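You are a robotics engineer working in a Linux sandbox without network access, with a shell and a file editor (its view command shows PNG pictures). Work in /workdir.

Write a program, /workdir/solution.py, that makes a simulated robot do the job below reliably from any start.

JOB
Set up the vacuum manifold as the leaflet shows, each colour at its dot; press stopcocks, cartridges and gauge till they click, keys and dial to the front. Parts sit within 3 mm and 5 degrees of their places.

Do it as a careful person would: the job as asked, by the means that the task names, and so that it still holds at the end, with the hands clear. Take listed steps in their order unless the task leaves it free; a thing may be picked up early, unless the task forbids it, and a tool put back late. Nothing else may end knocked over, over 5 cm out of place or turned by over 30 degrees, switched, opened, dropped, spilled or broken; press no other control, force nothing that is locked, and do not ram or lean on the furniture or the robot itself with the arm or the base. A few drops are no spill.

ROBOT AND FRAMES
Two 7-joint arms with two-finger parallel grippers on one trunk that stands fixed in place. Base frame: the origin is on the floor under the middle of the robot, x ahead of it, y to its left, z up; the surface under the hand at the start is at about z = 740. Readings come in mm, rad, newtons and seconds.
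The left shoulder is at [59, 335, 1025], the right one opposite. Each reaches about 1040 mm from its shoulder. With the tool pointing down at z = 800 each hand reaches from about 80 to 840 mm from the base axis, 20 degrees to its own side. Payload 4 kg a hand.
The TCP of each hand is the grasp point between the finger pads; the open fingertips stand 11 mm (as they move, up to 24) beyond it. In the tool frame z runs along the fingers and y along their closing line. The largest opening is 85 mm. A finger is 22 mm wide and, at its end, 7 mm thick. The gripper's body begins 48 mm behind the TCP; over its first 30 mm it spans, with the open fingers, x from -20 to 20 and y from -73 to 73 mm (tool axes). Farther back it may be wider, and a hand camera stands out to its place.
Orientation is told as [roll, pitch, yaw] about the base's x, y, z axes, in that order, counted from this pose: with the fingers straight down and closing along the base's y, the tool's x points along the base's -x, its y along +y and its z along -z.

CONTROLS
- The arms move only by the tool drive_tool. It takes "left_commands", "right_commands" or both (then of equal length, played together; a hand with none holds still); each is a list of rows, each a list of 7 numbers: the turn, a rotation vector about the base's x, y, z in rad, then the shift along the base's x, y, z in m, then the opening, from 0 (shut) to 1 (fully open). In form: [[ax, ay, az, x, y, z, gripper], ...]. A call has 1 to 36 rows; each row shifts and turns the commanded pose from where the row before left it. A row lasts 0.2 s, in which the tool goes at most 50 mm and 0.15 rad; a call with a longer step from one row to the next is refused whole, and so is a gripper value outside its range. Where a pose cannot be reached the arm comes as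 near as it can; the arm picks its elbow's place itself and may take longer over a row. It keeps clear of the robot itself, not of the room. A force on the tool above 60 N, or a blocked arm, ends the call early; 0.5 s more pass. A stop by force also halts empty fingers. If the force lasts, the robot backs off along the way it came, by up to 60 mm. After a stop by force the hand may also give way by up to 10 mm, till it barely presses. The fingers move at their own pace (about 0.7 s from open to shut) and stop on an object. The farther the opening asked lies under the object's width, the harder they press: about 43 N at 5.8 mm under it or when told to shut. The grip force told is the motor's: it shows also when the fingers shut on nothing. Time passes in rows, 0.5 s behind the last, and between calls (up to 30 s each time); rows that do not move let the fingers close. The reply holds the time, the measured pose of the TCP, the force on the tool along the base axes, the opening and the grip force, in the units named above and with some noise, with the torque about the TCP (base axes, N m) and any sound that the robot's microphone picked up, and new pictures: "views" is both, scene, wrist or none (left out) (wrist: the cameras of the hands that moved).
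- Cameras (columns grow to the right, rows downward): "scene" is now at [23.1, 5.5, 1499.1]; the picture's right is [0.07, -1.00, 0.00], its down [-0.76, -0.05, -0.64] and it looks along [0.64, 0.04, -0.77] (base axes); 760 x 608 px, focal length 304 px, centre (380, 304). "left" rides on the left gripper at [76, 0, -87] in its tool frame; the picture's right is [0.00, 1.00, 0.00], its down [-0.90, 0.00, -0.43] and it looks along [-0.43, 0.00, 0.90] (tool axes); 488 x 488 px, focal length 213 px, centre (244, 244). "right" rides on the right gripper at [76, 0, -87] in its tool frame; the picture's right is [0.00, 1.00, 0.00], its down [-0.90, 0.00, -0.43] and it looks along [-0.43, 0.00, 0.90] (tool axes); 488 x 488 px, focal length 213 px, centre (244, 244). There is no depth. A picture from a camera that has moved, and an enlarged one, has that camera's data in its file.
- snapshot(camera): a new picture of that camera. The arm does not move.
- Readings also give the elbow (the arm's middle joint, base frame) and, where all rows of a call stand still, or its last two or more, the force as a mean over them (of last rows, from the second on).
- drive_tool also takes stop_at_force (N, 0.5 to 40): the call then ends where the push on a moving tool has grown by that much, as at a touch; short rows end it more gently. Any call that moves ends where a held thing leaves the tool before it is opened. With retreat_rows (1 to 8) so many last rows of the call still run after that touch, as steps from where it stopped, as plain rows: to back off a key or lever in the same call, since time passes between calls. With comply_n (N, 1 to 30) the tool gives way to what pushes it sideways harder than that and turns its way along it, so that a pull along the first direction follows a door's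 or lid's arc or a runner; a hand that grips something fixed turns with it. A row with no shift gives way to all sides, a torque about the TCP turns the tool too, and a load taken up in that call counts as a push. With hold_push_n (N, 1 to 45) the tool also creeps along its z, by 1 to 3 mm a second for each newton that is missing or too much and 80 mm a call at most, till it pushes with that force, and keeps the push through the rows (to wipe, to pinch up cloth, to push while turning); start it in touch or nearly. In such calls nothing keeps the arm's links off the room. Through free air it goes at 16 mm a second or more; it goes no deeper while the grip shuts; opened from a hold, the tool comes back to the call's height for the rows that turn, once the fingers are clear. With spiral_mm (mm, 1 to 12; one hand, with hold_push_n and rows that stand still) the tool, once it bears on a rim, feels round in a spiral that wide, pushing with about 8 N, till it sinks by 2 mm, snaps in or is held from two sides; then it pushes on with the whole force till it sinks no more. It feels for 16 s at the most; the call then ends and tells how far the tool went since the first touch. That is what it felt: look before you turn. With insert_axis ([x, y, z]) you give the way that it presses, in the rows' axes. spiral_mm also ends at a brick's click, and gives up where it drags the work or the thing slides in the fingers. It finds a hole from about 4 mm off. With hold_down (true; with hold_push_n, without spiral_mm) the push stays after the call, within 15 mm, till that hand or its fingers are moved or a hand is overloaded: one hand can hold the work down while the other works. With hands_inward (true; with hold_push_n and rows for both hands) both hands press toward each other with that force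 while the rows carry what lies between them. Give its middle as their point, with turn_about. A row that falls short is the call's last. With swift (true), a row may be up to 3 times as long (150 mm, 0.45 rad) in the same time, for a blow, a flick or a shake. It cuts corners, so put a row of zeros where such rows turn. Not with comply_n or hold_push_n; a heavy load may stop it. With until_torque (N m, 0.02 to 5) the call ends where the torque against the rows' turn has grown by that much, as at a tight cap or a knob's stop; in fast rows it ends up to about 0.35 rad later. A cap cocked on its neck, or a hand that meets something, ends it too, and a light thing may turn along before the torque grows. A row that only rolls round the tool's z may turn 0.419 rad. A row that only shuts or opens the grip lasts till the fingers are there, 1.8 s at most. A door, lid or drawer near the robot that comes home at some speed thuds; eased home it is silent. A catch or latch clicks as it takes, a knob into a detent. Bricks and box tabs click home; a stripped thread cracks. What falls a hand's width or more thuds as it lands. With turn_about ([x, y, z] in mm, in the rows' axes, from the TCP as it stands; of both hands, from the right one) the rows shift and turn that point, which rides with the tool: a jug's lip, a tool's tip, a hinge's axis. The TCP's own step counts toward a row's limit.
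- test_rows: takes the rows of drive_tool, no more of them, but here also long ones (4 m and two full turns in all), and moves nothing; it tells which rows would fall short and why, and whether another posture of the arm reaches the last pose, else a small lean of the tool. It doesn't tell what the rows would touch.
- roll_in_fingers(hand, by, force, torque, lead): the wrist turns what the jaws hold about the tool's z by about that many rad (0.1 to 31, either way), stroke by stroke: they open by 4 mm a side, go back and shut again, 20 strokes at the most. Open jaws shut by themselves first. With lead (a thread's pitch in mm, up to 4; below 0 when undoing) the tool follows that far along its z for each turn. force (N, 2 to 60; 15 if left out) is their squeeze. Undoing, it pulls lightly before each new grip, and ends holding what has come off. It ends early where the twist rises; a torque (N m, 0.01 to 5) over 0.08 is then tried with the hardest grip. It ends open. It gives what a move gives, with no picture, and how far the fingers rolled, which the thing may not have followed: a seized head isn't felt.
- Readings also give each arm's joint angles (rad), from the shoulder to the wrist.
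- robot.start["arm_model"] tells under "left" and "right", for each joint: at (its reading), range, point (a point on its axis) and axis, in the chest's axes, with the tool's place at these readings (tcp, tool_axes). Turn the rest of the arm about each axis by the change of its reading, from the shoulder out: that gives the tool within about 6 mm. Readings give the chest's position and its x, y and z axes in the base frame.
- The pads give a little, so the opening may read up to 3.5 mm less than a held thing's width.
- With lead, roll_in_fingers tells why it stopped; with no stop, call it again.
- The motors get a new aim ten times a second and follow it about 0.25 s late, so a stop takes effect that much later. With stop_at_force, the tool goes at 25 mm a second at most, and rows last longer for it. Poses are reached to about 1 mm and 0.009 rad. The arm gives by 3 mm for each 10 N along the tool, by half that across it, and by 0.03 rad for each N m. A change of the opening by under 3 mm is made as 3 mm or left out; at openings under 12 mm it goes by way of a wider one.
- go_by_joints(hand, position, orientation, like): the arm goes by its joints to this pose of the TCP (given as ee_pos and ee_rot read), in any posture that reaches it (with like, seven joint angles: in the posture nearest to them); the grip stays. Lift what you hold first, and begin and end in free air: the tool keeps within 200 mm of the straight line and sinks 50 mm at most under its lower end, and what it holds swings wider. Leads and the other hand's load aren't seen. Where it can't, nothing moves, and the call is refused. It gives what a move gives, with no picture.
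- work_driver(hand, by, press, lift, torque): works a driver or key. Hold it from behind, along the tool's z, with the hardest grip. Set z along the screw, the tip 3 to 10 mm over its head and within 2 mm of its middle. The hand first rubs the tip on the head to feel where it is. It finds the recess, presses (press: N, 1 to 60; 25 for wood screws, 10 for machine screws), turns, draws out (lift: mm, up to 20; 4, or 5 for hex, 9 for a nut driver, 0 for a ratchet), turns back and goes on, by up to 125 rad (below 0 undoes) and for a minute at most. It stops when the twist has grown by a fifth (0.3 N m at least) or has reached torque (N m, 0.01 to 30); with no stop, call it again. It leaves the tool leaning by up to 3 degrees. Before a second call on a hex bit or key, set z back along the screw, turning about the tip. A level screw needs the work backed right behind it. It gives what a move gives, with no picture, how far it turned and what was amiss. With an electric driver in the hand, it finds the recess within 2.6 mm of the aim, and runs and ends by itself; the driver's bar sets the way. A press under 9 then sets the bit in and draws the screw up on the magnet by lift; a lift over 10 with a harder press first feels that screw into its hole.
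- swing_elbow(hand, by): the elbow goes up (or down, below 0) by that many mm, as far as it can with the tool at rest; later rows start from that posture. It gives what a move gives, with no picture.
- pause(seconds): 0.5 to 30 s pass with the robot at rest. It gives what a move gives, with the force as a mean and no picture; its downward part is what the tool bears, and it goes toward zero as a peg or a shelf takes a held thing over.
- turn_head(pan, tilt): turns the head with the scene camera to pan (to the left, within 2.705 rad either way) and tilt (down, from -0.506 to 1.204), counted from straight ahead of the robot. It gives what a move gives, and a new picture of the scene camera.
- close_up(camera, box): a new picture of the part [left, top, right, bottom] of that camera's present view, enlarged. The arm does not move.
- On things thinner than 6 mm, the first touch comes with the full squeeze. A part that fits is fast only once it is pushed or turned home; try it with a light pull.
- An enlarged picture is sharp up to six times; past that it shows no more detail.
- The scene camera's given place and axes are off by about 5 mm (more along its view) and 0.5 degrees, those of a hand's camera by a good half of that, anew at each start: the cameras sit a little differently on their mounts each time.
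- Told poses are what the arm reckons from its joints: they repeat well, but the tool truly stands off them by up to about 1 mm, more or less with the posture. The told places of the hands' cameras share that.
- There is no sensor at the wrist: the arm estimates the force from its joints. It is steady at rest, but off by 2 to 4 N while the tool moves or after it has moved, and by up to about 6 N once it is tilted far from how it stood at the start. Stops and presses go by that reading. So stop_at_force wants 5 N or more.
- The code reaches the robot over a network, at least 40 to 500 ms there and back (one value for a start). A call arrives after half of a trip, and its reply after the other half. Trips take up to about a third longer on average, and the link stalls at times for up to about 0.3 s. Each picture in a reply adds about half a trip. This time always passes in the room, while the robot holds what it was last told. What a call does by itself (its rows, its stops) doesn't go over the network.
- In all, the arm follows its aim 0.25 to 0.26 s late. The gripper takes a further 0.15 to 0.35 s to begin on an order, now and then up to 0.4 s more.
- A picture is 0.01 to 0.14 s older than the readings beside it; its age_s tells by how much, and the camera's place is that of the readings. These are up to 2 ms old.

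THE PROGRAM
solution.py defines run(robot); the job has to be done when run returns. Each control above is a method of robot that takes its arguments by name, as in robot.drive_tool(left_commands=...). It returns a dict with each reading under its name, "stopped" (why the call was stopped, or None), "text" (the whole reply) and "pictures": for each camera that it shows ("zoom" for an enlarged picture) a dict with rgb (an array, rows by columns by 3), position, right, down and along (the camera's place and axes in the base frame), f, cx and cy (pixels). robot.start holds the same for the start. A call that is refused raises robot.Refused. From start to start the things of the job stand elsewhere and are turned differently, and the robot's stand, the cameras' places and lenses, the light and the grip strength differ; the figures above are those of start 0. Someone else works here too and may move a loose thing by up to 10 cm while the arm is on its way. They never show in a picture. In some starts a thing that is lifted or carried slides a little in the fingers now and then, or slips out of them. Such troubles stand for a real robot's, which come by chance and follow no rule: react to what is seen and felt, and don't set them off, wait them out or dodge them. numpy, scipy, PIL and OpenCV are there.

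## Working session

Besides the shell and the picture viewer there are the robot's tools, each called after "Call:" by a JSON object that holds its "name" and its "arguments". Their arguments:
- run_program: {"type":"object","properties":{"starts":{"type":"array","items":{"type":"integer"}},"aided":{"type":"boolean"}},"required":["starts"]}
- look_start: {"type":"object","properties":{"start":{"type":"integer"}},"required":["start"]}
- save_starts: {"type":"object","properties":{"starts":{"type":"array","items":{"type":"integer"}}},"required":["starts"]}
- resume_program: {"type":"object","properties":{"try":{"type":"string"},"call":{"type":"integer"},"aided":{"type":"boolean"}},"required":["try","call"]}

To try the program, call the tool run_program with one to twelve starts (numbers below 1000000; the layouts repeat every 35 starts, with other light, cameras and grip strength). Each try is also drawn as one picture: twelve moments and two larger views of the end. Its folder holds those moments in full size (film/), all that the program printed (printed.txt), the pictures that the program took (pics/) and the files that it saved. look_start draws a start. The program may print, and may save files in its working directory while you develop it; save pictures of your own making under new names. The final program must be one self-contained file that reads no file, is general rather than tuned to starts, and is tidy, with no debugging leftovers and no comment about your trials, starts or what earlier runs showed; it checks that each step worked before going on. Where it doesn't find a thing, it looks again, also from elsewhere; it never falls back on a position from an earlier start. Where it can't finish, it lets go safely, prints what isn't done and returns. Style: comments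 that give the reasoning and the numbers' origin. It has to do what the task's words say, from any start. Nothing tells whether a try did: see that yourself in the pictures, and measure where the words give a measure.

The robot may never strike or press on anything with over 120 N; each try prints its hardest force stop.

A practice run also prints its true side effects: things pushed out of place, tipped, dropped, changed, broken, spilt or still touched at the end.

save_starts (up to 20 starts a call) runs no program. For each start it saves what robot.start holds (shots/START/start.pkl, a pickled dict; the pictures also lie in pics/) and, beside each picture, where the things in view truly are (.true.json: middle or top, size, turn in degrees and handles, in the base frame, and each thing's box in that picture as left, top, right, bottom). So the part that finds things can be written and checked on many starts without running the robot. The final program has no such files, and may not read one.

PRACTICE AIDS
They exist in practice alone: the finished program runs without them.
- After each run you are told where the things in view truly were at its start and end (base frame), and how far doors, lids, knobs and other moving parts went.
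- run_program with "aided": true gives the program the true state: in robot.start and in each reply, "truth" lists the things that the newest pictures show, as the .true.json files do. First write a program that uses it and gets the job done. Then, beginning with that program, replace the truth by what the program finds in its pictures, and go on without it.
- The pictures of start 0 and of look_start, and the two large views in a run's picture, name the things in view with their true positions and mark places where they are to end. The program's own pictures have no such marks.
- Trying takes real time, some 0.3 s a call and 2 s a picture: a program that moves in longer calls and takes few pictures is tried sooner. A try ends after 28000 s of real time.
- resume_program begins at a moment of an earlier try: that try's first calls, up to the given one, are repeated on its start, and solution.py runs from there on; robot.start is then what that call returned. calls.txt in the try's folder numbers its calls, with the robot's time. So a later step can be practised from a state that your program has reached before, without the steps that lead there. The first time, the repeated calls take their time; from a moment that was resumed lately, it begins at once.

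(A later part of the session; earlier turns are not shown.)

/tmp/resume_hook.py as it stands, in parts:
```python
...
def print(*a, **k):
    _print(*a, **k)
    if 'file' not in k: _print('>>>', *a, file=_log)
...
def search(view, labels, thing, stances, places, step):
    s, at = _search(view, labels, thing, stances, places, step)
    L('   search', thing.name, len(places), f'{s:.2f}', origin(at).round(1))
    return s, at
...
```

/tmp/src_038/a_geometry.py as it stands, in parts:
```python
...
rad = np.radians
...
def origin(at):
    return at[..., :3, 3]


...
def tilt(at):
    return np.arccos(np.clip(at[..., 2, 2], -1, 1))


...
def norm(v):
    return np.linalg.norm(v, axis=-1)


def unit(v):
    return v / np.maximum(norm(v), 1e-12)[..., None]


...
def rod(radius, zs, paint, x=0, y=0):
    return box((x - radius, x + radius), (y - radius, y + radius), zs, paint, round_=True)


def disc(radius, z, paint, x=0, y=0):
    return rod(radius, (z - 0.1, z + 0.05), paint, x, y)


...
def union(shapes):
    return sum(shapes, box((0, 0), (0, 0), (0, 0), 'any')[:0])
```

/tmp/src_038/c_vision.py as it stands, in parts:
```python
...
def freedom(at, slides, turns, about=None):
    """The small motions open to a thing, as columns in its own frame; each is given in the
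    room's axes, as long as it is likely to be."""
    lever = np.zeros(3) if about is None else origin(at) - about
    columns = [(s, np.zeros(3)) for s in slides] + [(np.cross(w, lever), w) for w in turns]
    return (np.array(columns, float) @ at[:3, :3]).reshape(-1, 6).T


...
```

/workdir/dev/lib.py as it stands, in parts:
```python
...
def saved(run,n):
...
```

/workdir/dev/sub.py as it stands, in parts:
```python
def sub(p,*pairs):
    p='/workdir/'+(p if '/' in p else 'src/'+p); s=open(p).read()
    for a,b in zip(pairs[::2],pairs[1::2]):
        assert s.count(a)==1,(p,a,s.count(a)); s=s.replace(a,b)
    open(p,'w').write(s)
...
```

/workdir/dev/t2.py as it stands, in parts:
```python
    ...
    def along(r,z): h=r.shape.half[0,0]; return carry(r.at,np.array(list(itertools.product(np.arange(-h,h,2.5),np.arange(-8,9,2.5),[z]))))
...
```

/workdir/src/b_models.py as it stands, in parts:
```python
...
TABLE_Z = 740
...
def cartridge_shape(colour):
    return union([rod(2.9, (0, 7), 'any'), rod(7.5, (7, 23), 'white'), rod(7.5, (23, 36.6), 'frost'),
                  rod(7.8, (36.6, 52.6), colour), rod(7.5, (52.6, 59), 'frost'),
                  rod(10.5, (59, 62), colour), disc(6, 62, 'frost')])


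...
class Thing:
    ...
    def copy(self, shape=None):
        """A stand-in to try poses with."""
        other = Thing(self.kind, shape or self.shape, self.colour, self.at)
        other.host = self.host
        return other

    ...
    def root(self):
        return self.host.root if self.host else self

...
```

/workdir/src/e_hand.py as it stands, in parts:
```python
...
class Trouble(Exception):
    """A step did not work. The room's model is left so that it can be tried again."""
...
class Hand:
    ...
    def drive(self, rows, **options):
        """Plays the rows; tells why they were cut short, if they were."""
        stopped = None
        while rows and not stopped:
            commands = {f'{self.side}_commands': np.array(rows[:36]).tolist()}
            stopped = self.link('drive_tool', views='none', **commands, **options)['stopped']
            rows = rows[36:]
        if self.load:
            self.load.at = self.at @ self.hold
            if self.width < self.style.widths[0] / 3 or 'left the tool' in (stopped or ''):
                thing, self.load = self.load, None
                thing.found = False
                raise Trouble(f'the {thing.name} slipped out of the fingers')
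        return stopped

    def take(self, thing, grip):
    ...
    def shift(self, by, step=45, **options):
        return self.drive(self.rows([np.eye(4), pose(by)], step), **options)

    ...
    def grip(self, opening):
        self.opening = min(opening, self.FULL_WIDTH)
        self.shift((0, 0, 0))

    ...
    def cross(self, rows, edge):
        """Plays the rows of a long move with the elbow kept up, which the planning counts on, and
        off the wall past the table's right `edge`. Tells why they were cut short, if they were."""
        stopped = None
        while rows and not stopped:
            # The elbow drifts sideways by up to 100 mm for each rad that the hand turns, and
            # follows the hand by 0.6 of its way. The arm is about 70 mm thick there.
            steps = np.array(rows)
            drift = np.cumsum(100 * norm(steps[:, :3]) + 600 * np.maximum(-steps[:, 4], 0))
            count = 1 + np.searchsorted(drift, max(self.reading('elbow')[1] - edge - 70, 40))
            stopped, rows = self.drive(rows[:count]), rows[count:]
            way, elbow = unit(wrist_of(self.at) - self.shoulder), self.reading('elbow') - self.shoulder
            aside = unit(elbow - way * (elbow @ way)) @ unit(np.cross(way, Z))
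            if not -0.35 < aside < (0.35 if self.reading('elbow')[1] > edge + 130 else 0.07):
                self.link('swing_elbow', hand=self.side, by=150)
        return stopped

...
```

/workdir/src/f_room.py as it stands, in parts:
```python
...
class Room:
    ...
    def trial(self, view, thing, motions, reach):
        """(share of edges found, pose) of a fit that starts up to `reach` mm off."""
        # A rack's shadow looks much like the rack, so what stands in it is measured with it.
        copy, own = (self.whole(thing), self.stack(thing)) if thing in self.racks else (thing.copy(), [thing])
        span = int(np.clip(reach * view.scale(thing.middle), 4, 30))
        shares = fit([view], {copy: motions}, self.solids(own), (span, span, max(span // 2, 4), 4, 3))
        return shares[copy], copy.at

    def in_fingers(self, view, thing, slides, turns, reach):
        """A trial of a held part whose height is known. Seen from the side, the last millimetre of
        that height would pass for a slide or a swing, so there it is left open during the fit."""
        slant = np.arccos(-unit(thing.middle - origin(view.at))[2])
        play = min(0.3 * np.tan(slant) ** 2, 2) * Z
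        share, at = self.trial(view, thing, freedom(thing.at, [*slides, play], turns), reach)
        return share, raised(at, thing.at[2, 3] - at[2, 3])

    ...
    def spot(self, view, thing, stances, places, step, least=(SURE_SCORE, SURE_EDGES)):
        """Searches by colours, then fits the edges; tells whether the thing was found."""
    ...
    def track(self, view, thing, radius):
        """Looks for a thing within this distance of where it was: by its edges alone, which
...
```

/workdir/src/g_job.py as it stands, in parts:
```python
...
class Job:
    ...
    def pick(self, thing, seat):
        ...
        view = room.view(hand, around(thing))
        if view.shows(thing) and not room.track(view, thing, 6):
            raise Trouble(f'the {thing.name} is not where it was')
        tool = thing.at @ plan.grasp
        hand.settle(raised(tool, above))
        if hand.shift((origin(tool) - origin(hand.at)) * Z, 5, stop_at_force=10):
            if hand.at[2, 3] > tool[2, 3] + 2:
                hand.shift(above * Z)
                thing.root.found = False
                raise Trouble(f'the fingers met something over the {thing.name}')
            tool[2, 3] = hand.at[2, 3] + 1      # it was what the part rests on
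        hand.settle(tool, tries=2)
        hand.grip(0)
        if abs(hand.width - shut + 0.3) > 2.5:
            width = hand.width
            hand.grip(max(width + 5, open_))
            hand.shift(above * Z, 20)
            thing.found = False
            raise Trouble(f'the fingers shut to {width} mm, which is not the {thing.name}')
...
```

View /tmp/m.png

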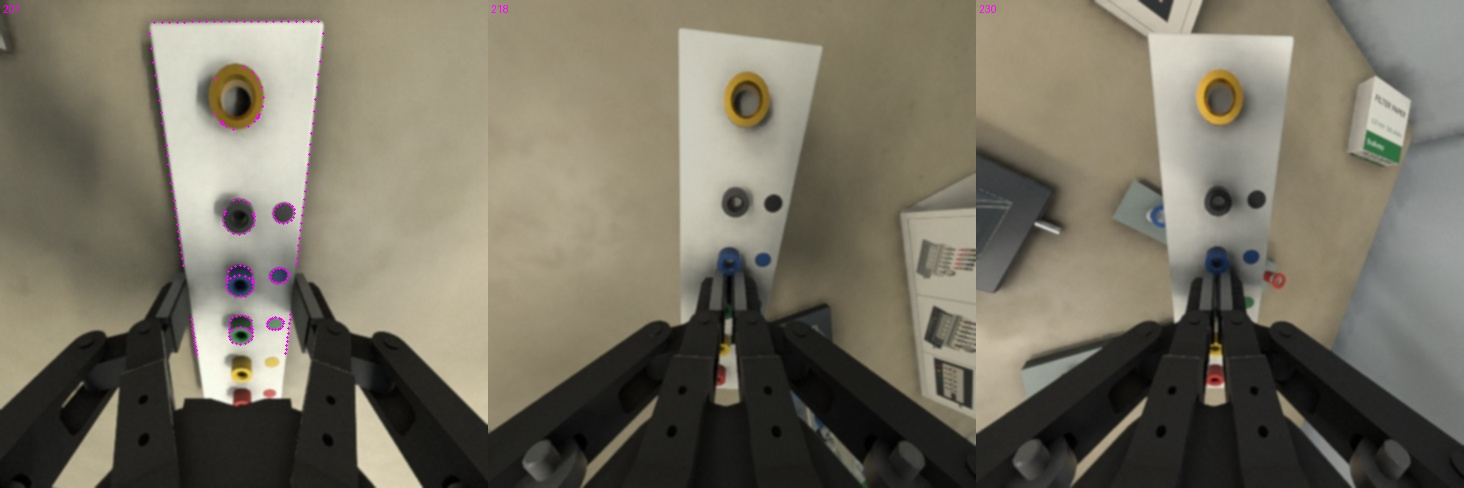

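```bash
cd /workdir; cat > /tmp/e.py <<'E'
exec(open('/workdir/dev/sub.py').read())
sub('e_hand.py','''                thing, self.load = self.load, None
                thing.found = False
                raise Trouble(f'the {thing.name} slipped out of the fingers')
        return stopped
''','''                self.lose()
        return stopped

    def lose(self):
        """Gives up a load that has slipped. The fingers may have caught it again by an edge; that
        hold won't last, so it is then set down on the spot."""
        thing, self.load = self.load, None
        thing.found = False
        self.grip(0)
        if self.width > 0.5:
            height = self.at[2, 3]
            self.shift(min(TABLE_Z + 25 - height, 0) * Z, 5, stop_at_force=8)
            self.grip(self.width + 12)
            self.shift((height - self.at[2, 3]) * Z, 10)
        raise Trouble(f'the {thing.name} slipped out of the fingers')
''','''            # The elbow drifts sideways by up to 100 mm for each rad that the hand turns, and
            # follows the hand by 0.6 of its way. The arm is about 70 mm thick there.
            steps = np.array(rows)
            drift = np.cumsum(100 * norm(steps[:, :3]) + 600 * np.maximum(-steps[:, 4], 0))
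''','''            # The elbow goes sideways by up to 300 mm for each rad that a leaning hand turns, and
            # follows the hand by 0.6 of its way. The arm is about 70 mm thick there.
            steps = np.array(rows)
            drift = np.cumsum(300 * norm(steps[:, :3]) + 600 * np.maximum(-steps[:, 4], 0))
''')
sub('g_job.py','''        else:
            thing.root.found = False
        raise Trouble('moved''','''        else:
            if thing.host in room.racks and room.track(view, thing.host, 5):
                thing.host = None       # the rack is still there, so the part has left it
            thing.root.found = False
        raise Trouble('moved''')
E
python3 /tmp/e.py; cat > /tmp/t5.py <<'E'
import sys,re; sys.path.insert(0,'/workdir/dev'); from lib import *
# all cartridge views at pick (upright in the rack, in the fingers) and at checks that were good
cases=[]
import glob
for f in sorted(glob.glob('/workdir/runs/040_start[378]/log.txt'))+['/workdir/runs/038_start9/log.txt','/workdir/runs/038_start17/log.txt']:
    L=open(f).read().split('\n'); run=f.split('/')[3]
    for i,l in enumerate(L[:-3]):
        if re.search(r'drive 1 \[0\. 0\. 0\.\].* w 1[56]',l) and 'close_up' in L[i+1] and 'cartridge' in L[i+2] and 'tilt 0/0' in L[i+2]:
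            v,room=saved(run,int(L[i+1].split()[0])); t=room.by[' '.join(L[i+2].split()[1:3])]
            cases.append((run,v,room,t))
print(len(cases))
def shape(c,p):
    rb,rc,z1,z2,z3,z4,rf=p
    return union([rod(2.9,(0,7),'any'),rod(rb,(7,z1),'white'),rod(rb,(z1,z2),'frost'),rod(rc,(z2,z3),c),rod(rb,(z3,z4),'frost'),rod(rf,(z4,62),c),disc(6,62,'frost')])
def score(p,show=False):
    out=[]
    for run,v,room,t in cases:
        t.shape=shape(t.colour,p)
        sh,at=room.trial(v,t,freedom(t.at,[0.05*X,0.05*Y,2*Z,0.7*v.at[:3,0]],[0.001*Z]),3); out.append(sh)
        if show:
            closing=v.at[:3,0]; along=unit(np.cross(closing,Z)); along*=np.sign(along@(t.middle-origin(v.at)))
            s2,a2=room.in_fingers(v,t,[4*along,0.3*closing],[rad(5)*closing],5)
            print(run,t.colour,'%.2f z%+.1f | free %.2f s%+.1f t%.1f'%(sh,at[2,3]-t.at[2,3],s2,(origin(a2)-origin(t.at))@along,np.degrees(tilt(a2))))
    return np.mean(out)
p=np.array([7.5,7.8,23,36.6,52.6,59,10.5]); best=score(p); print(best,score([7.5,7.8,22,36,52,59,10.5]))
for rnd in range(2):
    for i,st in enumerate([.15,.15,.4,.3,.3,.3,.2]):
        for sg in (1,-1):
            while True:
                q=p.copy(); q[i]+=sg*st; s=score(q)
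                if s>best+0.002: p,best=q,s
                else: break
    print(p,best)
score(p,True)
E
python3 /tmp/t5.py
```

```text
20
0.5658127473140324 0.5717605677860185
[ 7.65  7.8  23.8  36.3  52.6  59.   10.7 ] 0.6048562914545847
[ 7.65  7.8  23.8  36.3  52.6  59.   10.7 ] 0.6048562914545847
040_start3 blue 0.75 z-1.2 | free 0.72 s+3.4 t3.5
040_start3 green 0.51 z+0.9 | free 0.52 s+1.9 t1.6
040_start3 yellow 0.51 z+1.0 | free 0.64 s+2.6 t2.3
040_start3 red 0.62 z+1.3 | free 0.63 s+0.8 t0.4
040_start7 blue 0.58 z+1.0 | free 0.55 s+1.2 t0.9
040_start7 green 0.69 z+1.1 | free 0.65 s+1.2 t0.8
040_start7 yellow 0.60 z+0.9 | free 0.55 s+1.4 t1.2
040_start7 red 0.70 z+0.9 | free 0.68 s+1.3 t1.5
040_start8 blue 0.44 z+0.1 | free 0.59 s+2.7 t1.7
040_start8 green 0.59 z+0.6 | free 0.68 s+1.9 t0.4
040_start8 yellow 0.45 z+0.6 | free 0.50 s+1.6 t0.2
040_start8 red 0.54 z+0.8 | free 0.65 s+2.4 t0.4
038_start9 blue 0.71 z-0.1 | free 0.74 s-3.3 t3.3
038_start9 green 0.80 z-0.6 | free 0.76 s-3.7 t3.6
038_start9 yellow 0.62 z+1.3 | free 0.63 s-0.2 t0.0
038_start9 red 0.65 z+1.8 | free 0.67 s-0.2 t0.5
038_start17 blue 0.65 z+0.9 | free 0.61 s+0.8 t1.2
038_start17 green 0.57 z+0.5 | free 0.62 s+1.7 t1.5
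038_start17 yellow 0.63 z+0.5 | free 0.58 s+2.0 t1.2
038_start17 red 0.49 z+0.7 | free 0.58 s+1.9 t0.8
```

```bash
cd /workdir; cat > /tmp/e.py <<'E'
exec(open('/workdir/dev/sub.py').read())
sub('b_models.py',"""    return union([rod(2.9, (0, 7), 'any'), rod(7.5, (7, 23), 'white'), rod(7.5, (23, 36.6), 'frost'),
                  rod(7.8, (36.6, 52.6), colour), rod(7.5, (52.6, 59), 'frost'),
                  rod(10.5, (59, 62), colour)""","""    return union([rod(2.9, (0, 7), 'any'), rod(7.6, (7, 23.5), 'white'), rod(7.6, (23.5, 36.3), 'frost'),
                  rod(7.8, (36.3, 52.5), colour), rod(7.6, (52.5, 59), 'frost'),
                  rod(10.6, (59, 62), colour)""")
E
python3 /tmp/e.py; dev/build.sh dev/debug.py; rm -rf runs/03[0-7]_*/pics runs/02*/pics; df -h /workdir | tail -1
```

```text
2221 solution.py
/dev/vda        252G  3.4G   78G   5% /
```

Call:
{"name": "run_program", "arguments": {"starts": [4,3,2,5,6,10], "aided": true}}

```text
start 4: the program ran to its end; ended at 1361 s after 779 calls; force stops 1, the hardest at 60 N; side effects: none; picture: runs/041_start4/film.png
truly, at the start (base frame, mm): manifold base middle [662.0, 186.0, 759.0], turned -95.0 degrees; red catch vial middle [919.0, -55.0, 766.0], turned -98.0 degrees; yellow catch vial middle [798.0, 254.0, 766.0], turned -178.0 degrees; green catch vial middle [757.0, 63.0, 766.0], turned -58.0 degrees; blue catch vial middle [554.0, 233.0, 766.0], turned -39.0 degrees; black catch vial middle [786.0, 340.0, 766.0], turned 155.0 degrees; glass chamber middle [508.0, 390.0, 775.0], turned 113.0 degrees; manifold top plate middle [745.0, 506.0, 754.0], turned -77.0 degrees; red luer stopcock middle [537.0, -60.0, 765.0], turned -62.0 degrees; red silica cartridge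 middle [708.0, -205.0, 780.0], turned -95.0 degrees; yellow luer stopcock middle [576.0, -134.0, 765.0], turned -62.0 degrees; yellow silica cartridge middle [716.0, -121.0, 780.0], turned -95.0 degrees; green luer stopcock middle [518.0, -22.0, 765.0], turned -62.0 degrees; green silica cartridge middle [720.0, -79.0, 780.0], turned -95.0 degrees; blue luer stopcock middle [596.0, -171.0, 765.0], turned -62.0 degrees; blue silica cartridge middle [724.0, -37.0, 780.0], turned -95.0 degrees
truly, at the end (base frame, mm): manifold base middle [662.0, 186.0, 759.0], turned -95.0 degrees; glass chamber middle [663.0, 196.0, 789.0], turned 85.0 degrees; manifold top plate middle [662.0, 197.0, 833.0], turned -95.0 degrees; red luer stopcock middle [664.0, 285.0, 854.0], turned -94.0 degrees; red silica cartridge middle [669.0, 285.0, 894.0], turned -121.0 degrees; yellow luer stopcock middle [662.0, 251.0, 854.0], turned -92.0 degrees; yellow silica cartridge middle [666.0, 251.0, 894.0], turned 167.0 degrees; green luer stopcock middle [659.0, 217.0, 854.0], turned -94.0 degrees; green silica cartridge middle [664.0, 217.0, 894.0], turned -90.0 degrees; blue luer stopcock middle [656.0, 183.0, 854.0], turned -95.0 degrees; blue silica cartridge middle [661.0, 183.0, 894.0], turned -96.0 degrees; black luer stopcock middle [653.0, 149.0, 854.0], turned -94.0 degrees; black silica cartridge middle [658.0, 149.0, 894.0], turned -14.0 degrees; vacuum gauge middle [655.0, 107.0, 871.0], turned -95.0 degrees; stopcock block middle [568.0, -108.0, 748.0], turned -62.0 degrees; cartridge block middle [716.0, -121.0, 748.0], turned -95.0 degrees
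the chamber slipped out of the fingers
the place of the black cartridge keeps moving
the place of the black cartridge keeps moving
the place of the black cartridge keeps moving
the place of the black cartridge keeps moving
the manifold is set up

start 3: the program ran to its end; ended at 1324 s after 675 calls; force stops 0; side effects: none; picture: runs/041_start3/film.png
truly, at the start (base frame, mm): manifold base middle [662.0, 209.0, 759.0], turned -94.0 degrees; red catch vial middle [782.0, 310.0, 766.0], turned 153.0 degrees; yellow catch vial middle [792.0, -15.0, 766.0], turned 132.0 degrees; green catch vial middle [691.0, -290.0, 766.0], turned 162.0 degrees; blue catch vial middle [800.0, 367.0, 766.0], turned 141.0 degrees; black catch vial middle [557.0, 299.0, 766.0], turned -99.0 degrees; glass chamber middle [471.0, 540.0, 775.0], turned -123.0 degrees; manifold top plate middle [628.0, 524.0, 754.0], turned -84.0 degrees; red luer stopcock middle [540.0, 11.0, 765.0], turned -88.0 degrees; red silica cartridge middle [678.0, -219.0, 780.0], turned -82.0 degrees; yellow luer stopcock middle [543.0, -73.0, 765.0], turned -88.0 degrees; yellow silica cartridge middle [667.0, -136.0, 780.0], turned -82.0 degrees; green luer stopcock middle [538.0, 53.0, 765.0], turned -88.0 degrees; green silica cartridge middle [661.0, -94.0, 780.0], turned -82.0 degrees; blue luer stopcock middle [544.0, -115.0, 765.0], turned -88.0 degrees; blue silica cartridge middle [655.0, -52.0, 780.0], turned -82.0 degrees
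truly, at the end (base frame, mm): manifold base middle [662.0, 209.0, 759.0], turned -94.0 degrees; glass chamber middle [662.0, 219.0, 789.0], turned 87.0 degrees; manifold top plate middle [662.0, 218.0, 833.0], turned -93.0 degrees; red luer stopcock middle [662.0, 306.0, 854.0], turned -94.0 degrees; red silica cartridge middle [667.0, 306.0, 894.0], turned -76.0 degrees; yellow luer stopcock middle [660.0, 272.0, 854.0], turned -93.0 degrees; yellow silica cartridge middle [665.0, 272.0, 894.0], turned -94.0 degrees; green luer stopcock middle [658.0, 239.0, 854.0], turned -95.0 degrees; green silica cartridge middle [663.0, 238.0, 894.0], turned -106.0 degrees; blue luer stopcock middle [656.0, 205.0, 854.0], turned -93.0 degrees; blue silica cartridge middle [661.0, 204.0, 894.0], turned -90.0 degrees; black luer stopcock middle [654.0, 171.0, 854.0], turned -93.0 degrees; black silica cartridge middle [660.0, 170.0, 894.0], turned -63.0 degrees; vacuum gauge middle [657.0, 128.0, 871.0], turned -94.0 degrees; stopcock block middle [547.0, -46.0, 748.0], turned -88.0 degrees; cartridge block middle [667.0, -136.0, 748.0], turned -82.0 degrees
the manifold is set up

start 2: the program ran to its end; ended at 1533 s after 824 calls; force stops 0; side effects: none; picture: runs/041_start2/film.png
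truly, at the start (base frame, mm): manifold base middle [505.0, 147.0, 759.0], turned 170.0 degrees; red catch vial middle [826.0, -83.0, 766.0], turned 5.0 degrees; yellow catch vial middle [688.0, 62.0, 766.0], turned -55.0 degrees; green catch vial middle [729.0, 72.0, 766.0], turned -12.0 degrees; blue catch vial middle [767.0, 120.0, 766.0], turned -83.0 degrees; black catch vial middle [815.0, 35.0, 766.0], turned 51.0 degrees; glass chamber middle [450.0, 312.0, 775.0], turned 175.0 degrees; manifold top plate middle [743.0, 364.0, 754.0], turned -72.0 degrees; red luer stopcock middle [633.0, -97.0, 765.0], turned -83.0 degrees; red silica cartridge middle [768.0, -294.0, 780.0], turned -82.0 degrees; yellow luer stopcock middle [644.0, -181.0, 765.0], turned -83.0 degrees; yellow silica cartridge middle [756.0, -211.0, 780.0], turned -82.0 degrees; green luer stopcock middle [628.0, -56.0, 765.0], turned -83.0 degrees; green silica cartridge middle [750.0, -170.0, 780.0], turned -82.0 degrees; blue luer stopcock middle [649.0, -222.0, 765.0], turned -83.0 degrees; blue silica cartridge middle [744.0, -128.0, 780.0], turned -82.0 degrees
truly, at the end (base frame, mm): manifold base middle [505.0, 147.0, 759.0], turned 170.0 degrees; glass chamber middle [515.0, 146.0, 789.0], turned 170.0 degrees; manifold top plate middle [514.0, 145.0, 833.0], turned 170.0 degrees; red luer stopcock middle [602.0, 135.0, 854.0], turned 170.0 degrees; red silica cartridge middle [601.0, 130.0, 894.0], turned -49.0 degrees; yellow luer stopcock middle [568.0, 141.0, 854.0], turned 170.0 degrees; yellow silica cartridge middle [567.0, 136.0, 894.0], turned -160.0 degrees; green luer stopcock middle [535.0, 147.0, 854.0], turned 170.0 degrees; green silica cartridge middle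 [534.0, 142.0, 894.0], turned -155.0 degrees; blue luer stopcock middle [501.0, 153.0, 854.0], turned 168.0 degrees; blue silica cartridge middle [500.0, 148.0, 894.0], turned -50.0 degrees; black luer stopcock middle [468.0, 158.0, 854.0], turned 171.0 degrees; black silica cartridge middle [467.0, 154.0, 894.0], turned -2.0 degrees; vacuum gauge middle [425.0, 161.0, 871.0], turned 169.0 degrees; stopcock block middle [644.0, -155.0, 748.0], turned -83.0 degrees; cartridge block middle [753.0, -210.0, 748.0], turned -83.0 degrees
the black cartridge does not go in
the black cartridge does not go in
the green cartridge does not go in
the manifold is set up

start 5: the program ran to its end; ended at 469 s after 231 calls; force stops 0; side effects: none; picture: runs/041_start5/film.png
truly, at the start (base frame, mm): manifold base middle [515.0, 92.0, 759.0], turned -105.0 degrees; red catch vial middle [729.0, 136.0, 766.0], turned -17.0 degrees; yellow catch vial middle [545.0, 437.0, 766.0], turned 88.0 degrees; green catch vial middle [797.0, 17.0, 766.0], turned 82.0 degrees; blue catch vial middle [664.0, 395.0, 766.0], turned -162.0 degrees; black catch vial middle [737.0, 200.0, 766.0], turned -24.0 degrees; glass chamber middle [547.0, 313.0, 775.0], turned -170.0 degrees; manifold top plate middle [728.0, 345.0, 754.0], turned -91.0 degrees; red luer stopcock middle [507.0, -202.0, 765.0], turned -68.0 degrees; red silica cartridge middle [678.0, -315.0, 780.0], turned -100.0 degrees; yellow luer stopcock middle [538.0, -280.0, 765.0], turned -68.0 degrees; yellow silica cartridge middle [692.0, -232.0, 780.0], turned -100.0 degrees; green luer stopcock middle [492.0, -163.0, 765.0], turned -68.0 degrees; green silica cartridge middle [699.0, -191.0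, 780.0], turned -100.0 degrees; blue luer stopcock middle [554.0, -319.0, 765.0], turned -68.0 degrees; blue silica cartridge middle [706.0, -150.0, 780.0], turned -100.0 degrees
truly, at the end (base frame, mm): manifold base middle [515.0, 92.0, 759.0], turned -105.0 degrees; glass chamber middle [517.0, 101.0, 789.0], turned 75.0 degrees; manifold top plate middle [516.0, 101.0, 833.0], turned -105.0 degrees; red luer stopcock middle [507.0, -202.0, 765.0], turned -68.0 degrees; red silica cartridge middle [678.0, -315.0, 780.0], turned -100.0 degrees; yellow luer stopcock middle [538.0, -280.0, 765.0], turned -68.0 degrees; yellow silica cartridge middle [692.0, -232.0, 780.0], turned -100.0 degrees; green luer stopcock middle [492.0, -163.0, 765.0], turned -68.0 degrees; green silica cartridge middle [699.0, -191.0, 780.0], turned -100.0 degrees; blue luer stopcock middle [554.0, -319.0, 765.0], turned -68.0 degrees; blue silica cartridge middle [706.0, -150.0, 780.0], turned -100.0 degrees; black luer stopcock middle [523.0, -241.0, 765.0], turned -68.0 degrees; black silica cartridge middle [685.0, -274.0, 780.0], turned -100.0 degrees; vacuum gauge middle [575.0, -358.0, 780.0], turned -68.0 degrees; stopcock block middle [533.0, -254.0, 748.0], turned -68.0 degrees; cartridge block middle [692.0, -232.0, 748.0], turned -100.0 degrees
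there is no way for the left hand
there is no way for the left hand
there is no way for the left hand
there is no way for the left hand
there is no way for the left hand
there is no way for the left hand
there is no way for the left hand
there is no way for the left hand
there is no way for the left hand
there is no way for the left hand
there is no way for the left hand
there is no way for the left hand
there is no way for the left hand
there is no way for the left hand
gave up on the red stopcock
not done: red stopcock, yellow stopcock, green stopcock, blue stopcock, black stopcock, gauge, red cartridge, yellow cartridge, green cartridge, blue cartridge, black cartridge

start 6: the program ran to its end; ended at 1182 s after 668 calls; force stops 1, the hardest at 60 N; side effects: none; picture: runs/041_start6/film.png
truly, at the start (base frame, mm): manifold base middle [612.0, 131.0, 759.0], turned -87.0 degrees; red catch vial middle [515.0, 73.0, 766.0], turned 63.0 degrees; yellow catch vial middle [626.0, 346.0, 766.0], turned -140.0 degrees; green catch vial middle [771.0, -66.0, 766.0], turned -16.0 degrees; blue catch vial middle [730.0, 211.0, 766.0], turned 135.0 degrees; black catch vial middle [729.0, 70.0, 766.0], turned 159.0 degrees; glass chamber middle [478.0, 483.0, 775.0], turned -77.0 degrees; manifold top plate middle [686.0, 519.0, 754.0], turned 44.0 degrees; red luer stopcock middle [487.0, -130.0, 765.0], turned -76.0 degrees; red silica cartridge middle [715.0, -268.0, 780.0], turned -86.0 degrees; yellow luer stopcock middle [508.0, -211.0, 765.0], turned -76.0 degrees; yellow silica cartridge middle [708.0, -184.0, 780.0], turned -86.0 degrees; green luer stopcock middle [476.0, -89.0, 765.0], turned -76.0 degrees; green silica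 cartridge middle [705.0, -142.0, 780.0], turned -86.0 degrees; blue luer stopcock middle [518.0, -252.0, 765.0], turned -76.0 degrees; blue silica cartridge middle [702.0, -101.0, 780.0], turned -86.0 degrees
truly, at the end (base frame, mm): manifold base middle [612.0, 131.0, 759.0], turned -87.0 degrees; glass chamber middle [612.0, 141.0, 789.0], turned 93.0 degrees; manifold top plate middle [612.0, 141.0, 833.0], turned -87.0 degrees; red luer stopcock middle [603.0, 228.0, 854.0], turned -76.0 degrees; red silica cartridge middle [608.0, 229.0, 894.0], turned -112.0 degrees; yellow luer stopcock middle [605.0, 195.0, 854.0], turned -87.0 degrees; yellow silica cartridge middle [610.0, 195.0, 894.0], turned -179.0 degrees; green luer stopcock middle [606.0, 161.0, 854.0], turned -88.0 degrees; green silica cartridge middle [611.0, 161.0, 895.0], turned -99.0 degrees; blue luer stopcock middle [608.0, 127.0, 854.0], turned -88.0 degrees; blue silica cartridge middle [613.0, 127.0, 894.0], turned -88.0 degrees; black luer stopcock middle [609.0, 93.0, 854.0], turned -87.0 degrees; black silica cartridge middle [614.0, 93.0, 894.0], turned -135.0 degrees; vacuum gauge middle [616.0, 51.0, 871.0], turned -87.0 degrees; stopcock block middle [506.0, -185.0, 748.0], turned -75.0 degrees; cartridge block middle [708.0, -184.0, 748.0], turned -86.0 degrees
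not done: red stopcock

start 10: the program ran to its end; ended at 1164 s after 672 calls; force stops 0; side effects: none; picture: runs/041_start10/film.png
truly, at the start (base frame, mm): manifold base middle [584.0, 136.0, 759.0], turned -92.0 degrees; red catch vial middle [627.0, 357.0, 766.0], turned 52.0 degrees; yellow catch vial middle [742.0, -24.0, 766.0], turned -106.0 degrees; green catch vial middle [773.0, 237.0, 766.0], turned 122.0 degrees; blue catch vial middle [764.0, -140.0, 766.0], turned 170.0 degrees; black catch vial middle [468.0, 67.0, 766.0], turned 101.0 degrees; glass chamber middle [366.0, 449.0, 775.0], turned -163.0 degrees; manifold top plate middle [774.0, 417.0, 754.0], turned 150.0 degrees; red luer stopcock middle [437.0, -95.0, 765.0], turned -105.0 degrees; red silica cartridge middle [580.0, -249.0, 780.0], turned -82.0 degrees; yellow luer stopcock middle [416.0, -176.0, 765.0], turned -105.0 degrees; yellow silica cartridge middle [568.0, -166.0, 780.0], turned -82.0 degrees; green luer stopcock middle [448.0, -54.0, 765.0], turned -105.0 degrees; green silica cartridge middle [562.0, -125.0, 780.0], turned -82.0 degrees; blue luer stopcock middle [405.0, -217.0, 765.0], turned -105.0 degrees; blue silica cartridge middle [557.0, -83.0, 780.0], turned -82.0 degrees
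truly, at the end (base frame, mm): manifold base middle [584.0, 136.0, 759.0], turned -92.0 degrees; glass chamber middle [584.0, 146.0, 789.0], turned 88.0 degrees; manifold top plate middle [583.0, 147.0, 833.0], turned -92.0 degrees; red luer stopcock middle [581.0, 235.0, 854.0], turned -93.0 degrees; red silica cartridge middle [586.0, 235.0, 894.0], turned -90.0 degrees; yellow luer stopcock middle [580.0, 201.0, 854.0], turned -93.0 degrees; yellow silica cartridge middle [585.0, 201.0, 894.0], turned -173.0 degrees; green luer stopcock middle [579.0, 167.0, 854.0], turned -92.0 degrees; green silica cartridge middle [584.0, 166.0, 894.0], turned -49.0 degrees; blue luer stopcock middle [578.0, 133.0, 854.0], turned -92.0 degrees; blue silica cartridge middle [583.0, 133.0, 894.0], turned -33.0 degrees; black luer stopcock middle [576.0, 99.0, 854.0], turned -93.0 degrees; black silica cartridge middle [582.0, 99.0, 894.0], turned 165.0 degrees; vacuum gauge middle [580.0, 57.0, 871.0], turned -91.0 degrees; stopcock block middle [427.0, -153.0, 748.0], turned -105.0 degrees; cartridge block middle [568.0, -166.0, 748.0], turned -82.0 degrees
the manifold is set up
```

```bash
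cd /workdir; echo; grep -v "fit key" runs/041_start5/log.txt | grep -m1 -B16 "there is no way" | cut -c1-200; echo; grep -v "fit key" runs/041_start6/log.txt | sed -n '/== install red stopcock/,/== install green st\|== install yellow st/p' | cut -c1-210 | grep -v search | head -70
```

```text
200 t416 l drive 19 [  1.  -50.   64.4] at [515.4, 51.6, 932.6] F [1.1, -0.3, -2.5] w 66.5 0.1 q [0.511, 0.827, -0.061, 0.997, 0.024, 1.58, -0.086]
201 close_up {'camera': 'left', 'box': [52, 69, 356, 373]}
   fit base q0.60 d [0.5 0.3 0. ] [ 0.   0.  -0.5] at [516.5 101.1 740. ] -104.8 | err [-1.  -0.6  0.5] yaw 0 tilt 0/0
   search base 21 0.44 [517.   99.8 740. ]
   fit base q0.62 d [0.3 1.2 0. ] [ 0.  0. -1.] at [517.3 100.9 740. ] -105.3 | err [-0.3 -0.7  0.5] yaw -0 tilt 0/0
   fit plate q0.86 d [-1.  -0.2 -0.2] [-0.2 -0.9  0.7] at [516.3 100.7 818.8] -104.7 | err [ 0.1 -0.2 -0.2] yaw 0 tilt 1/0
   check 0.35
== install red stopcock cpu68
== pick red stopcock cpu68
== plan red stopcock cpu68
   plan left cost 4.6 width (13.6, 18.5) spot (0, 0, 12) lean 0 direct
202 t426 l drive 16 [ -55.7 -206.1 -108.1] at [460.6, -155.5, 825.4] F [0.6, 0.7, -0.8] w 18.9 0.0 q [0.939, 0.956, 0.143, 1.051, -0.131, 1.143, -1.183]
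203 snapshot {'camera': 'left'}
   fit red stopcock q0.96 d [-2.2  1.8  0. ] [0.  0.  0.7] at [ 512.2 -200.8  748.5] -67.3 | err [ 0.5 -0.8 -0.5] yaw 1 tilt 0/0
== plan red stopcock cpu69
   plan left cost 2.7 width (13.6, 18.5) spot (0, 0, 12) lean 0 direct
>>> there is no way for the left hand

== install red stopcock cpu67
== pick red stopcock cpu67
== plan red stopcock cpu67
   plan left cost 0.4 width (13.6, 18.5) spot (0, 0, 12) lean 0 direct
203 t406 l drive 25 [ -25.  -271.8 -108.6] at [488.1, -129.7, 823.4] F [1.4, -0.4, -0.8] w 18.9 0.1 q [0.852, 0.953, 0.072, 1.063, -0.065, 1.126, -1.028]
204 snapshot {'camera': 'left'}
   fit red stopcock q0.88 d [-0.6  0.8  0. ] [0.  0.  0.4] at [ 491.9 -127.4  748.5] -75.3 | err [ 0.1  1.3 -0.5] yaw 1 tilt 0/0
== plan red stopcock cpu68
   plan left cost 0.4 width (13.6, 18.5) spot (0, 0, 12) lean 0 direct
205 t408 l drive 5 [ 3.8  2.2 -6.5] at [491.0, -127.1, 816.9] F [-0.7, -1.6, -0.4] w 18.9 0.0
206 close_up {'camera': 'left', 'box': [161, 175, 323, 337]}
   fit red stopcock q0.94 d [-0.1 -0.1  0. ] [0.  0.  0.2] at [ 491.9 -127.5  748.5] -75.7 | err [ 0.   1.2 -0.5] yaw 0 tilt 0/0
207 t410 l drive 1 [ 0.9 -0.5 -0. ] at [492.2, -128.3, 817.2] F [0.3, -1.5, 0.5] w 18.9 0.0
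208 t410 l drive 1 [-0.3  0.7 -0.3] at [492.1, -126.9, 817.1] F [0.0, -1.2, -0.3] w 18.9 0.1
209 t411 l drive 1 [-0.2 -0.7 -0.2] at [492.8, -128.0, 817.1] F [-0.6, -1.2, 0.0] w 18.9 0.1
210 t413 l drive 7 [  0.    0.  -32.2] at [492.4, -127.9, 784.0] F [-0.3, -0.6, -2.0] w 18.9 0.1
211 t414 l drive 1 [0. 0. 0.] at [492.5, -127.9, 784.4] F [-0.2, -0.5, -1.7] w 13.7 36.4
212 close_up {'camera': 'left', 'box': [160, 204, 322, 366]}
   fit red stopcock q0.77 d [-0.2  0.3  0.2] [-0.   0.  -0.5] at [ 491.8 -127.7  748.7] -76.1 | err [-0.1  1.1 -0.3] yaw -0 tilt 0/0
213 t416 l drive 3 [ 0.  0. 12.] at [492.0, -127.6, 797.1] F [0.3, -1.5, -2.0] w 13.7 36.9
== plan red stopcock cpu68
   plan left cost 0.0 width (13.6, 18.5) spot (0, 0, 12) lean 0 direct
== approach left cpu68
214 t423 l drive 29 [122.5 358.   98.9] at [614.0, 229.8, 896.1] F [1.6, -1.1, 0.9] w 13.3 36.4 q [0.187, 0.726, 0.016, 1.285, -0.009, 1.134, -0.223]
215 close_up {'camera': 'left', 'box': [160, 184, 322, 346]}
   fit plate q0.80 d [-0.  -0.5  0. ] [0.  0.  0.4] at [612.3 142.  819. ] -87.0 | err [0.3 1.  0. ] yaw -0 tilt 0/0
== feel left cpu68
   rim [613.9 230.  881. ]
216 t426 l drive 14 [  0.    0.  -27.1] at [614.6, 229.8, 880.0] F [0.8, -0.5, 0.5] w 13.3 37.1 q [0.187, 0.745, 0.016, 1.304, -0.009, 1.096, -0.223] stopped in row 12 (left hand): the force on the tool changed
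   rim [608.4 229.7 880. ]
217 t427 l drive 2 [0. 0. 4.] at [614.5, 229.5, 883.8] F [0.8, -0.8, -1.1] w 13.3 36.6
218 close_up {'camera': 'left', 'box': [160, 188, 322, 350]}
   fit plate q0.77 d [-0.   0.1  0. ] [0.  0.  0.1] at [612.3 142.1 819. ] -86.9 | err [0.3 1.1 0. ] yaw 0 tilt 0/0
   fit red stopcock q0.69 d [-0.2  0.4  0. ] [ 0.  -0.3 -0.1] at [613.7 230.4 848.8] -87.4 | err [-1.4  3.1 -0.2] yaw -11 tilt 0/1
   fit red stopcock q0.73 d [-0.1  0.3  0.1] [ 0.  -0.4 -0.6] at [613.8 230.3 848.9] -87.9 | err [-1.4  3.  -0.2] yaw -12 tilt 1/1
   fit red stopcock q0.76 d [0.4 0.3 0. ] [ 0.1 -1.6 -0.9] at [614.3 230.3 848.8] -88.2 | err [-1.2  3.  -0.4] yaw -12 tilt 2/1
== enter left cpu69
   rim [608.6 229.4 880.1]
219 t429 l drive 1 [-5.9 -0.1 -0.8] at [608.9, 230.2, 883.5] F [1.5, -1.3, -0.9] w 13.3 36.9
220 t430 l drive 1 [-0.3 -0.8 -0.4] at [608.6, 229.1, 883.1] F [1.1, -1.7, -0.6] w 13.3 37.0
221 t432 l drive 13 [  0.   0. -22.] at [608.3, 229.5, 878.2] F [0.7, -1.2, 0.0] w 13.3 36.7 q [0.188, 0.74, 0.016, 1.321, -0.012, 1.094, -0.232] stopped in row 8 (left hand): the force on the tool changed by a
== wiggle cpu69
222 t436 l drive 18 [  0.   0. -12.] at [608.5, 229.5, 872.6] F [-4.2, 1.4, 11.1] w 13.3 36.7 q [0.185, 0.745, 0.014, 1.33, -0.014, 1.077, -0.229] heard: snap
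223 t437 l drive 1 [0.  0.  6.4] at [608.5, 229.5, 872.7] F [-0.4, -0.5, 1.5] w 13.3 37.0
224 t438 l drive 1 [0. 0. 0.] at [608.5, 229.5, 872.6] F [-0.3, -0.6, 0.6] w 17.9 0.1
225 t440 l drive 4 [ 0.   0.  36.9] at [608.2, 228.9, 909.7] F [1.2, 0.6, -0.3] w 17.9 0.0
== check red stopcock cpu69
226 t442 l drive 8 [-5.7  1.   4.3] at [602.1, 230.2, 913.9] F [-0.1, -1.3, 0.9] w 17.9 0.1
227 close_up {'camera': 'left', 'box': [163, 147, 325, 309]}
   fit plate q0.73 d [ 0.6 -0.4  0. ] [ 0.   0.  -0.3] at [612.9 141.7 819. ] -87.2 | err [0.9 1.7 0. ] yaw -0 tilt 0/0
   fit plate q0.72 d [-0.4  0.6  0. ] [ 0.   0.  -0.3] at [612.9 141.7 819. ] -87.2 | err [0.9 1.7 0. ] yaw -0 tilt 0/0
   fit red stopcock q0.91 d [ 0.1 -0.   0.9] [-0.4 -0.4 11. ] at [608.7 229.8 838.9] -76.1 | err [0.7 1.6 0.8] yaw -1 tilt 1/0
   fit red stopcock q0.90 d [0.1 0.  0.8] [-1.2  5.4 11.1] at [608.7 229.8 838.8] -76.1 | err [0.7 1.7 0.7] yaw -1 tilt 1/0
   fit red stopcock q0.91 d [0.2 0.  0.9] [-5.8  1.8 11.1] at [608.7 229.8 838.9] -76.1 | err [0.7 1.7 0.8] yaw -1 tilt 1/0
   fit red stopcock q0.90 d [0.2 0.  1. ] [-5.  -4.1 11.1] at [608.7 229.8 839. ] -76.1 | err [0.8 1.7 0.9] yaw -1 tilt 0/0
   fit red stopcock q0.81 d [-0.2  0.   0.2] [-0.5 -6.6 -4.2] at [608.4 229.8 838.2] -91.4 | err [0.2 3.1 0.2] yaw -16 tilt 1/0
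   fit red stopcock q0.83 d [-0.3 -0.   0.1] [ 4.6 -3.7 -4.3] at [608.3 229.8 838.1] -91.6 | err [ 0.1  3.1 -0. ] yaw -17 tilt 1/0
   fit red stopcock q0.84 d [-0.5  0.  -0.4] [ 4.3  2.3 -0.3] at [608.1 229.8 837.6] -87.5 | err [-0.2  2.8 -0.5] yaw -13 tilt 1/0
228 t448 l drive 23 [-48.6  49.3   0.1] at [553.7, 279.8, 913.9] F [0.0, -3.1, -0.2] w 17.9 0.2 q [-0.29, 0.476, -0.518, 1.813, 0.347, 0.667, 1.539]
229 close_up {'camera': 'left', 'box': [102, 121, 264, 283]}
   fit plate q0.73 d [-0.3  0.1  0. ] [ 0.   0.  -0.1] at [612.6 141.8 819. ] -87.3 | err [0.6 1.8 0. ] yaw -0 tilt 0/0
   fit plate q0.76 d [-4.2  0.1  0. ] [ 0.   0.  -3.1] at [612.6 141.8 819. ] -87.3 | err [0.6 1.8 0. ] yaw -0 tilt 0/0
   fit red stopcock q0.66 d [0.2 0.1 0.5] [0.1 0.8 4. ] at [608.7 230.  838.5] -83.3 | err [0.9 2.4 0.5] yaw -8 tilt 1/0
   fit red stopcock q0.67 d [0.2 0.2 0.6] [-0.2  6.4  4.1] at [608.7 230.1 838.6] -83.2 | err [0.8 2.4 0.6] yaw -8 tilt 1/0
   fit red stopcock q0.75 d [0.1 0.1 0.6] [-5.4  2.9 11.2] at [608.5 230.  838.6] -76.1 | err [0.9 1.8 0.6] yaw -1 tilt 1/0
   fit red stopcock q0.76 d [0.1 0.1 0.5] [-4.6 -2.8 11.2] at [608.5 230.  838.5] -76.1 | err [0.9 1.8 0.5] yaw -1 tilt 1/0
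   fit red stopcock q0.66 d [0.2 0.1 0.3] [ 0.5 -5.   3.9] at [608.6 230.  838.3] -83.4 | err [0.9 2.4 0.4] yaw -8 tilt 1/0
   fit red stopcock q0.63 d [ 0.2 -0.2  0.5] [ 4.6 -2.2 -3.7] at [608.7 229.7 838.5] -91.0 | err [0.8 2.9 0.5] yaw -16 tilt 1/0
   fit red stopcock q0.64 d [ 0.3 -0.2  0.5] [ 4.6  3.4 -3.5] at [608.8 229.7 838.5] -90.8 | err [0.9 2.9 0.6] yaw -16 tilt 1/0
   check 2.27
```

```bash
cd /workdir; for s in 4 6; do grep -v "fit key" runs/041_start$s/log.txt | grep -m1 -B7 -A3 "stops so far" | grep -v -E "search" | cut -c1-400; echo; done; grep -v "fit key" runs/041_start4/log.txt | grep -m1 -B22 "keeps moving" | cut -c1-180
```

```text
614 t1035 l drive 1 [-0.1 -1.1  0. ] at [659.3, 147.1, 952.2] F [0.9, 0.5, 6.6] w 0.0 36.7
615 t1036 l drive 2 [ 0.  -0.2 -3. ] at [659.7, 146.9, 952.2] F [-0.4, 0.9, 10.4] w 0.0 36.6
616 t1037 l drive 2 [-0.4 -0.  -3. ] at [659.4, 147.2, 952.1] F [0.5, 0.3, 14.2] w 0.0 37.0
617 t1038 l drive 2 [-0.1 -0.3 -3. ] at [659.6, 146.9, 952.1] F [-0.2, 1.3, 17.9] w 0.0 36.9
618 t1039 l drive 2 [-0.3  0.  -3. ] at [659.3, 147.0, 952.0] F [0.3, 0.8, 21.4] w 0.0 36.4
619 t1040 l drive 2 [-0.1 -0.1 -3. ] at [659.7, 147.0, 952.0] F [-0.2, 2.0, 25.5] w 0.0 37.4
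620 t1041 l drive 2 [-0.4  0.1 -3. ] at [660.6, 147.6, 951.8] F [-0.5, 2.6, 29.9] w 0.0 36.8
621 t1042 l drive 2 [-1.  -0.2 -3. ] at [659.8, 146.8, 948.5] F [-1.3, 1.4, 1.1] w 0.0 36.9 heard: snap stops so far: 1, the hardest at 60 N stopped in row 2 (left hand): the force on the tool passed its limit at 60 N (the readings are from after the stop); the commanded pose is now the measured one
622 t1043 l drive 1 [0. 0. 0.] at [659.6, 146.8, 948.5] F [-0.7, 1.3, 1.7] w 0.0 36.9 stops so far: 1, the hardest at 60 N
623 t1044 l drive 3 [ 0.  0. 20.] at [659.1, 146.7, 968.4] F [0.2, -0.5, -1.8] w 0.0 34.5 stops so far: 1, the hardest at 60 N
== check black cartridge cpu124

652 t1156 l drive 1 [-0.3 -2.9  0. ] at [609.0, 232.9, 952.5] F [-0.4, -0.8, 6.6] w 0.0 26.6
653 t1156 l drive 1 [-0.5 -1.3  0. ] at [608.7, 231.6, 952.6] F [-0.4, -0.9, 6.7] w 0.0 26.2
654 t1158 l drive 2 [-0.3 -0.6 -3. ] at [608.7, 231.1, 952.6] F [-1.0, -0.9, 10.7] w 0.0 27.1
655 t1159 l drive 2 [-0.4 -0.3 -3. ] at [608.5, 230.5, 952.3] F [-1.4, -0.3, 15.3] w 0.0 26.6
656 t1160 l drive 2 [-0.4  0.2 -3. ] at [608.0, 230.3, 952.3] F [-1.1, -0.9, 18.7] w 0.0 26.4
657 t1161 l drive 2 [-0.   0.2 -3. ] at [608.1, 230.1, 952.2] F [-2.0, -0.8, 22.9] w 0.0 27.4
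658 t1162 l drive 2 [-0.2  0.3 -3. ] at [608.5, 230.2, 952.1] F [-2.7, -1.1, 27.3] w 0.0 27.0
659 t1163 l drive 2 [-0.6  0.2 -3. ] at [608.5, 231.1, 949.0] F [0.5, -0.5, 1.1] w 0.0 27.3 heard: snap stops so far: 1, the hardest at 60 N stopped in row 2 (left hand): the force on the tool passed its limit at 60 N (the readings are from after the stop); the commanded pose is now the measured one
660 t1164 l drive 1 [0. 0. 0.] at [608.4, 230.7, 949.0] F [0.7, 0.3, 1.4] w 0.0 27.1 stops so far: 1, the hardest at 60 N
661 t1165 l drive 1 [0.  0.  2.1] at [608.5, 230.7, 949.9] F [1.2, -0.8, -1.3] w 0.0 29.4 stops so far: 1, the hardest at 60 N
662 t1166 l drive 3 [ 0.  0. 20.] at [608.4, 230.7, 970.5] F [-0.3, -0.3, -1.8] w 0.0 29.8 stops so far: 1, the hardest at 60 N

   search rack 121 0.28 [ 710.5 -121.9  740. ]
   fit rack q0.71 d [ 3.7 -0.2  0. ] [ 0.   0.  -2.7] at [ 714.2 -122.1  740. ] -95.4 
504 t856 r drive 7 [ 51.5   4.5 -46.7] at [715.6, -168.5, 841.2] F [-0.6, 0.7, 0.7] w 19.6 46.8
505 close_up {'camera': 'right', 'box': [148, 102, 364, 318]}
   fit rack q0.42 d [0.2 0.6 0. ] [ 0.   0.  -0.1] at [ 714.4 -121.5  740. ] -95.5 
   search rack 21 0.17 [ 708.2 -123.1  740. ]
   fit rack q0.44 d [6.1 1.6 0. ] [ 0.  0. -3.] at [ 714.3 -121.5  740. ] -95.5 
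506 t859 r drive 7 [-51.4  -3.6  46.6] at [664.0, -171.7, 887.9] F [-0.3, 0.5, -1.2] w 19.6 47.3
507 snapshot {'camera': 'right'}
   fit rack q0.68 d [0.2 0.3 0. ] [0. 0. 0.] at [ 714.4 -121.8  740. ] -95.4 
   search rack 121 0.23 [ 712.2 -122.1  740. ]
   fit rack q0.68 d [2.2 0.3 0. ] [ 0.   0.  -1.5] at [ 714.4 -121.8  740. ] -95.4 
508 t861 r drive 7 [ 51.5   4.5 -46.7] at [715.4, -166.8, 841.1] F [-0.4, 0.5, -0.6] w 19.6 47.1
509 close_up {'camera': 'right', 'box': [146, 99, 365, 318]}
   fit rack q0.41 d [0.3 0.1 0. ] [ 0.   0.  -0.3] at [ 714.7 -121.7  740. ] -95.7 
   search rack 21 0.15 [ 714.4 -122.8  740. ]
   fit rack q0.41 d [0.3 1.1 0. ] [ 0.   0.  -0.4] at [ 714.7 -121.7  740. ] -95.7 
510 t864 r drive 7 [-51.   -5.   46.7] at [664.4, -171.9, 888.2] F [-0.5, 1.6, -1.8] w 19.6 46.7
511 snapshot {'camera': 'right'}
   fit rack q0.68 d [-0.  -0.2  0. ] [ 0.   0.  -0.1] at [ 714.4 -122.   740. ] -95.5 
   search rack 121 0.26 [ 711.4 -123.8  740. ]
   fit rack q0.68 d [3.  1.8 0. ] [ 0.   0.  -3.1] at [ 714.4 -122.   740. ] -95.5 
>>> the place of the black cartridge keeps moving
```

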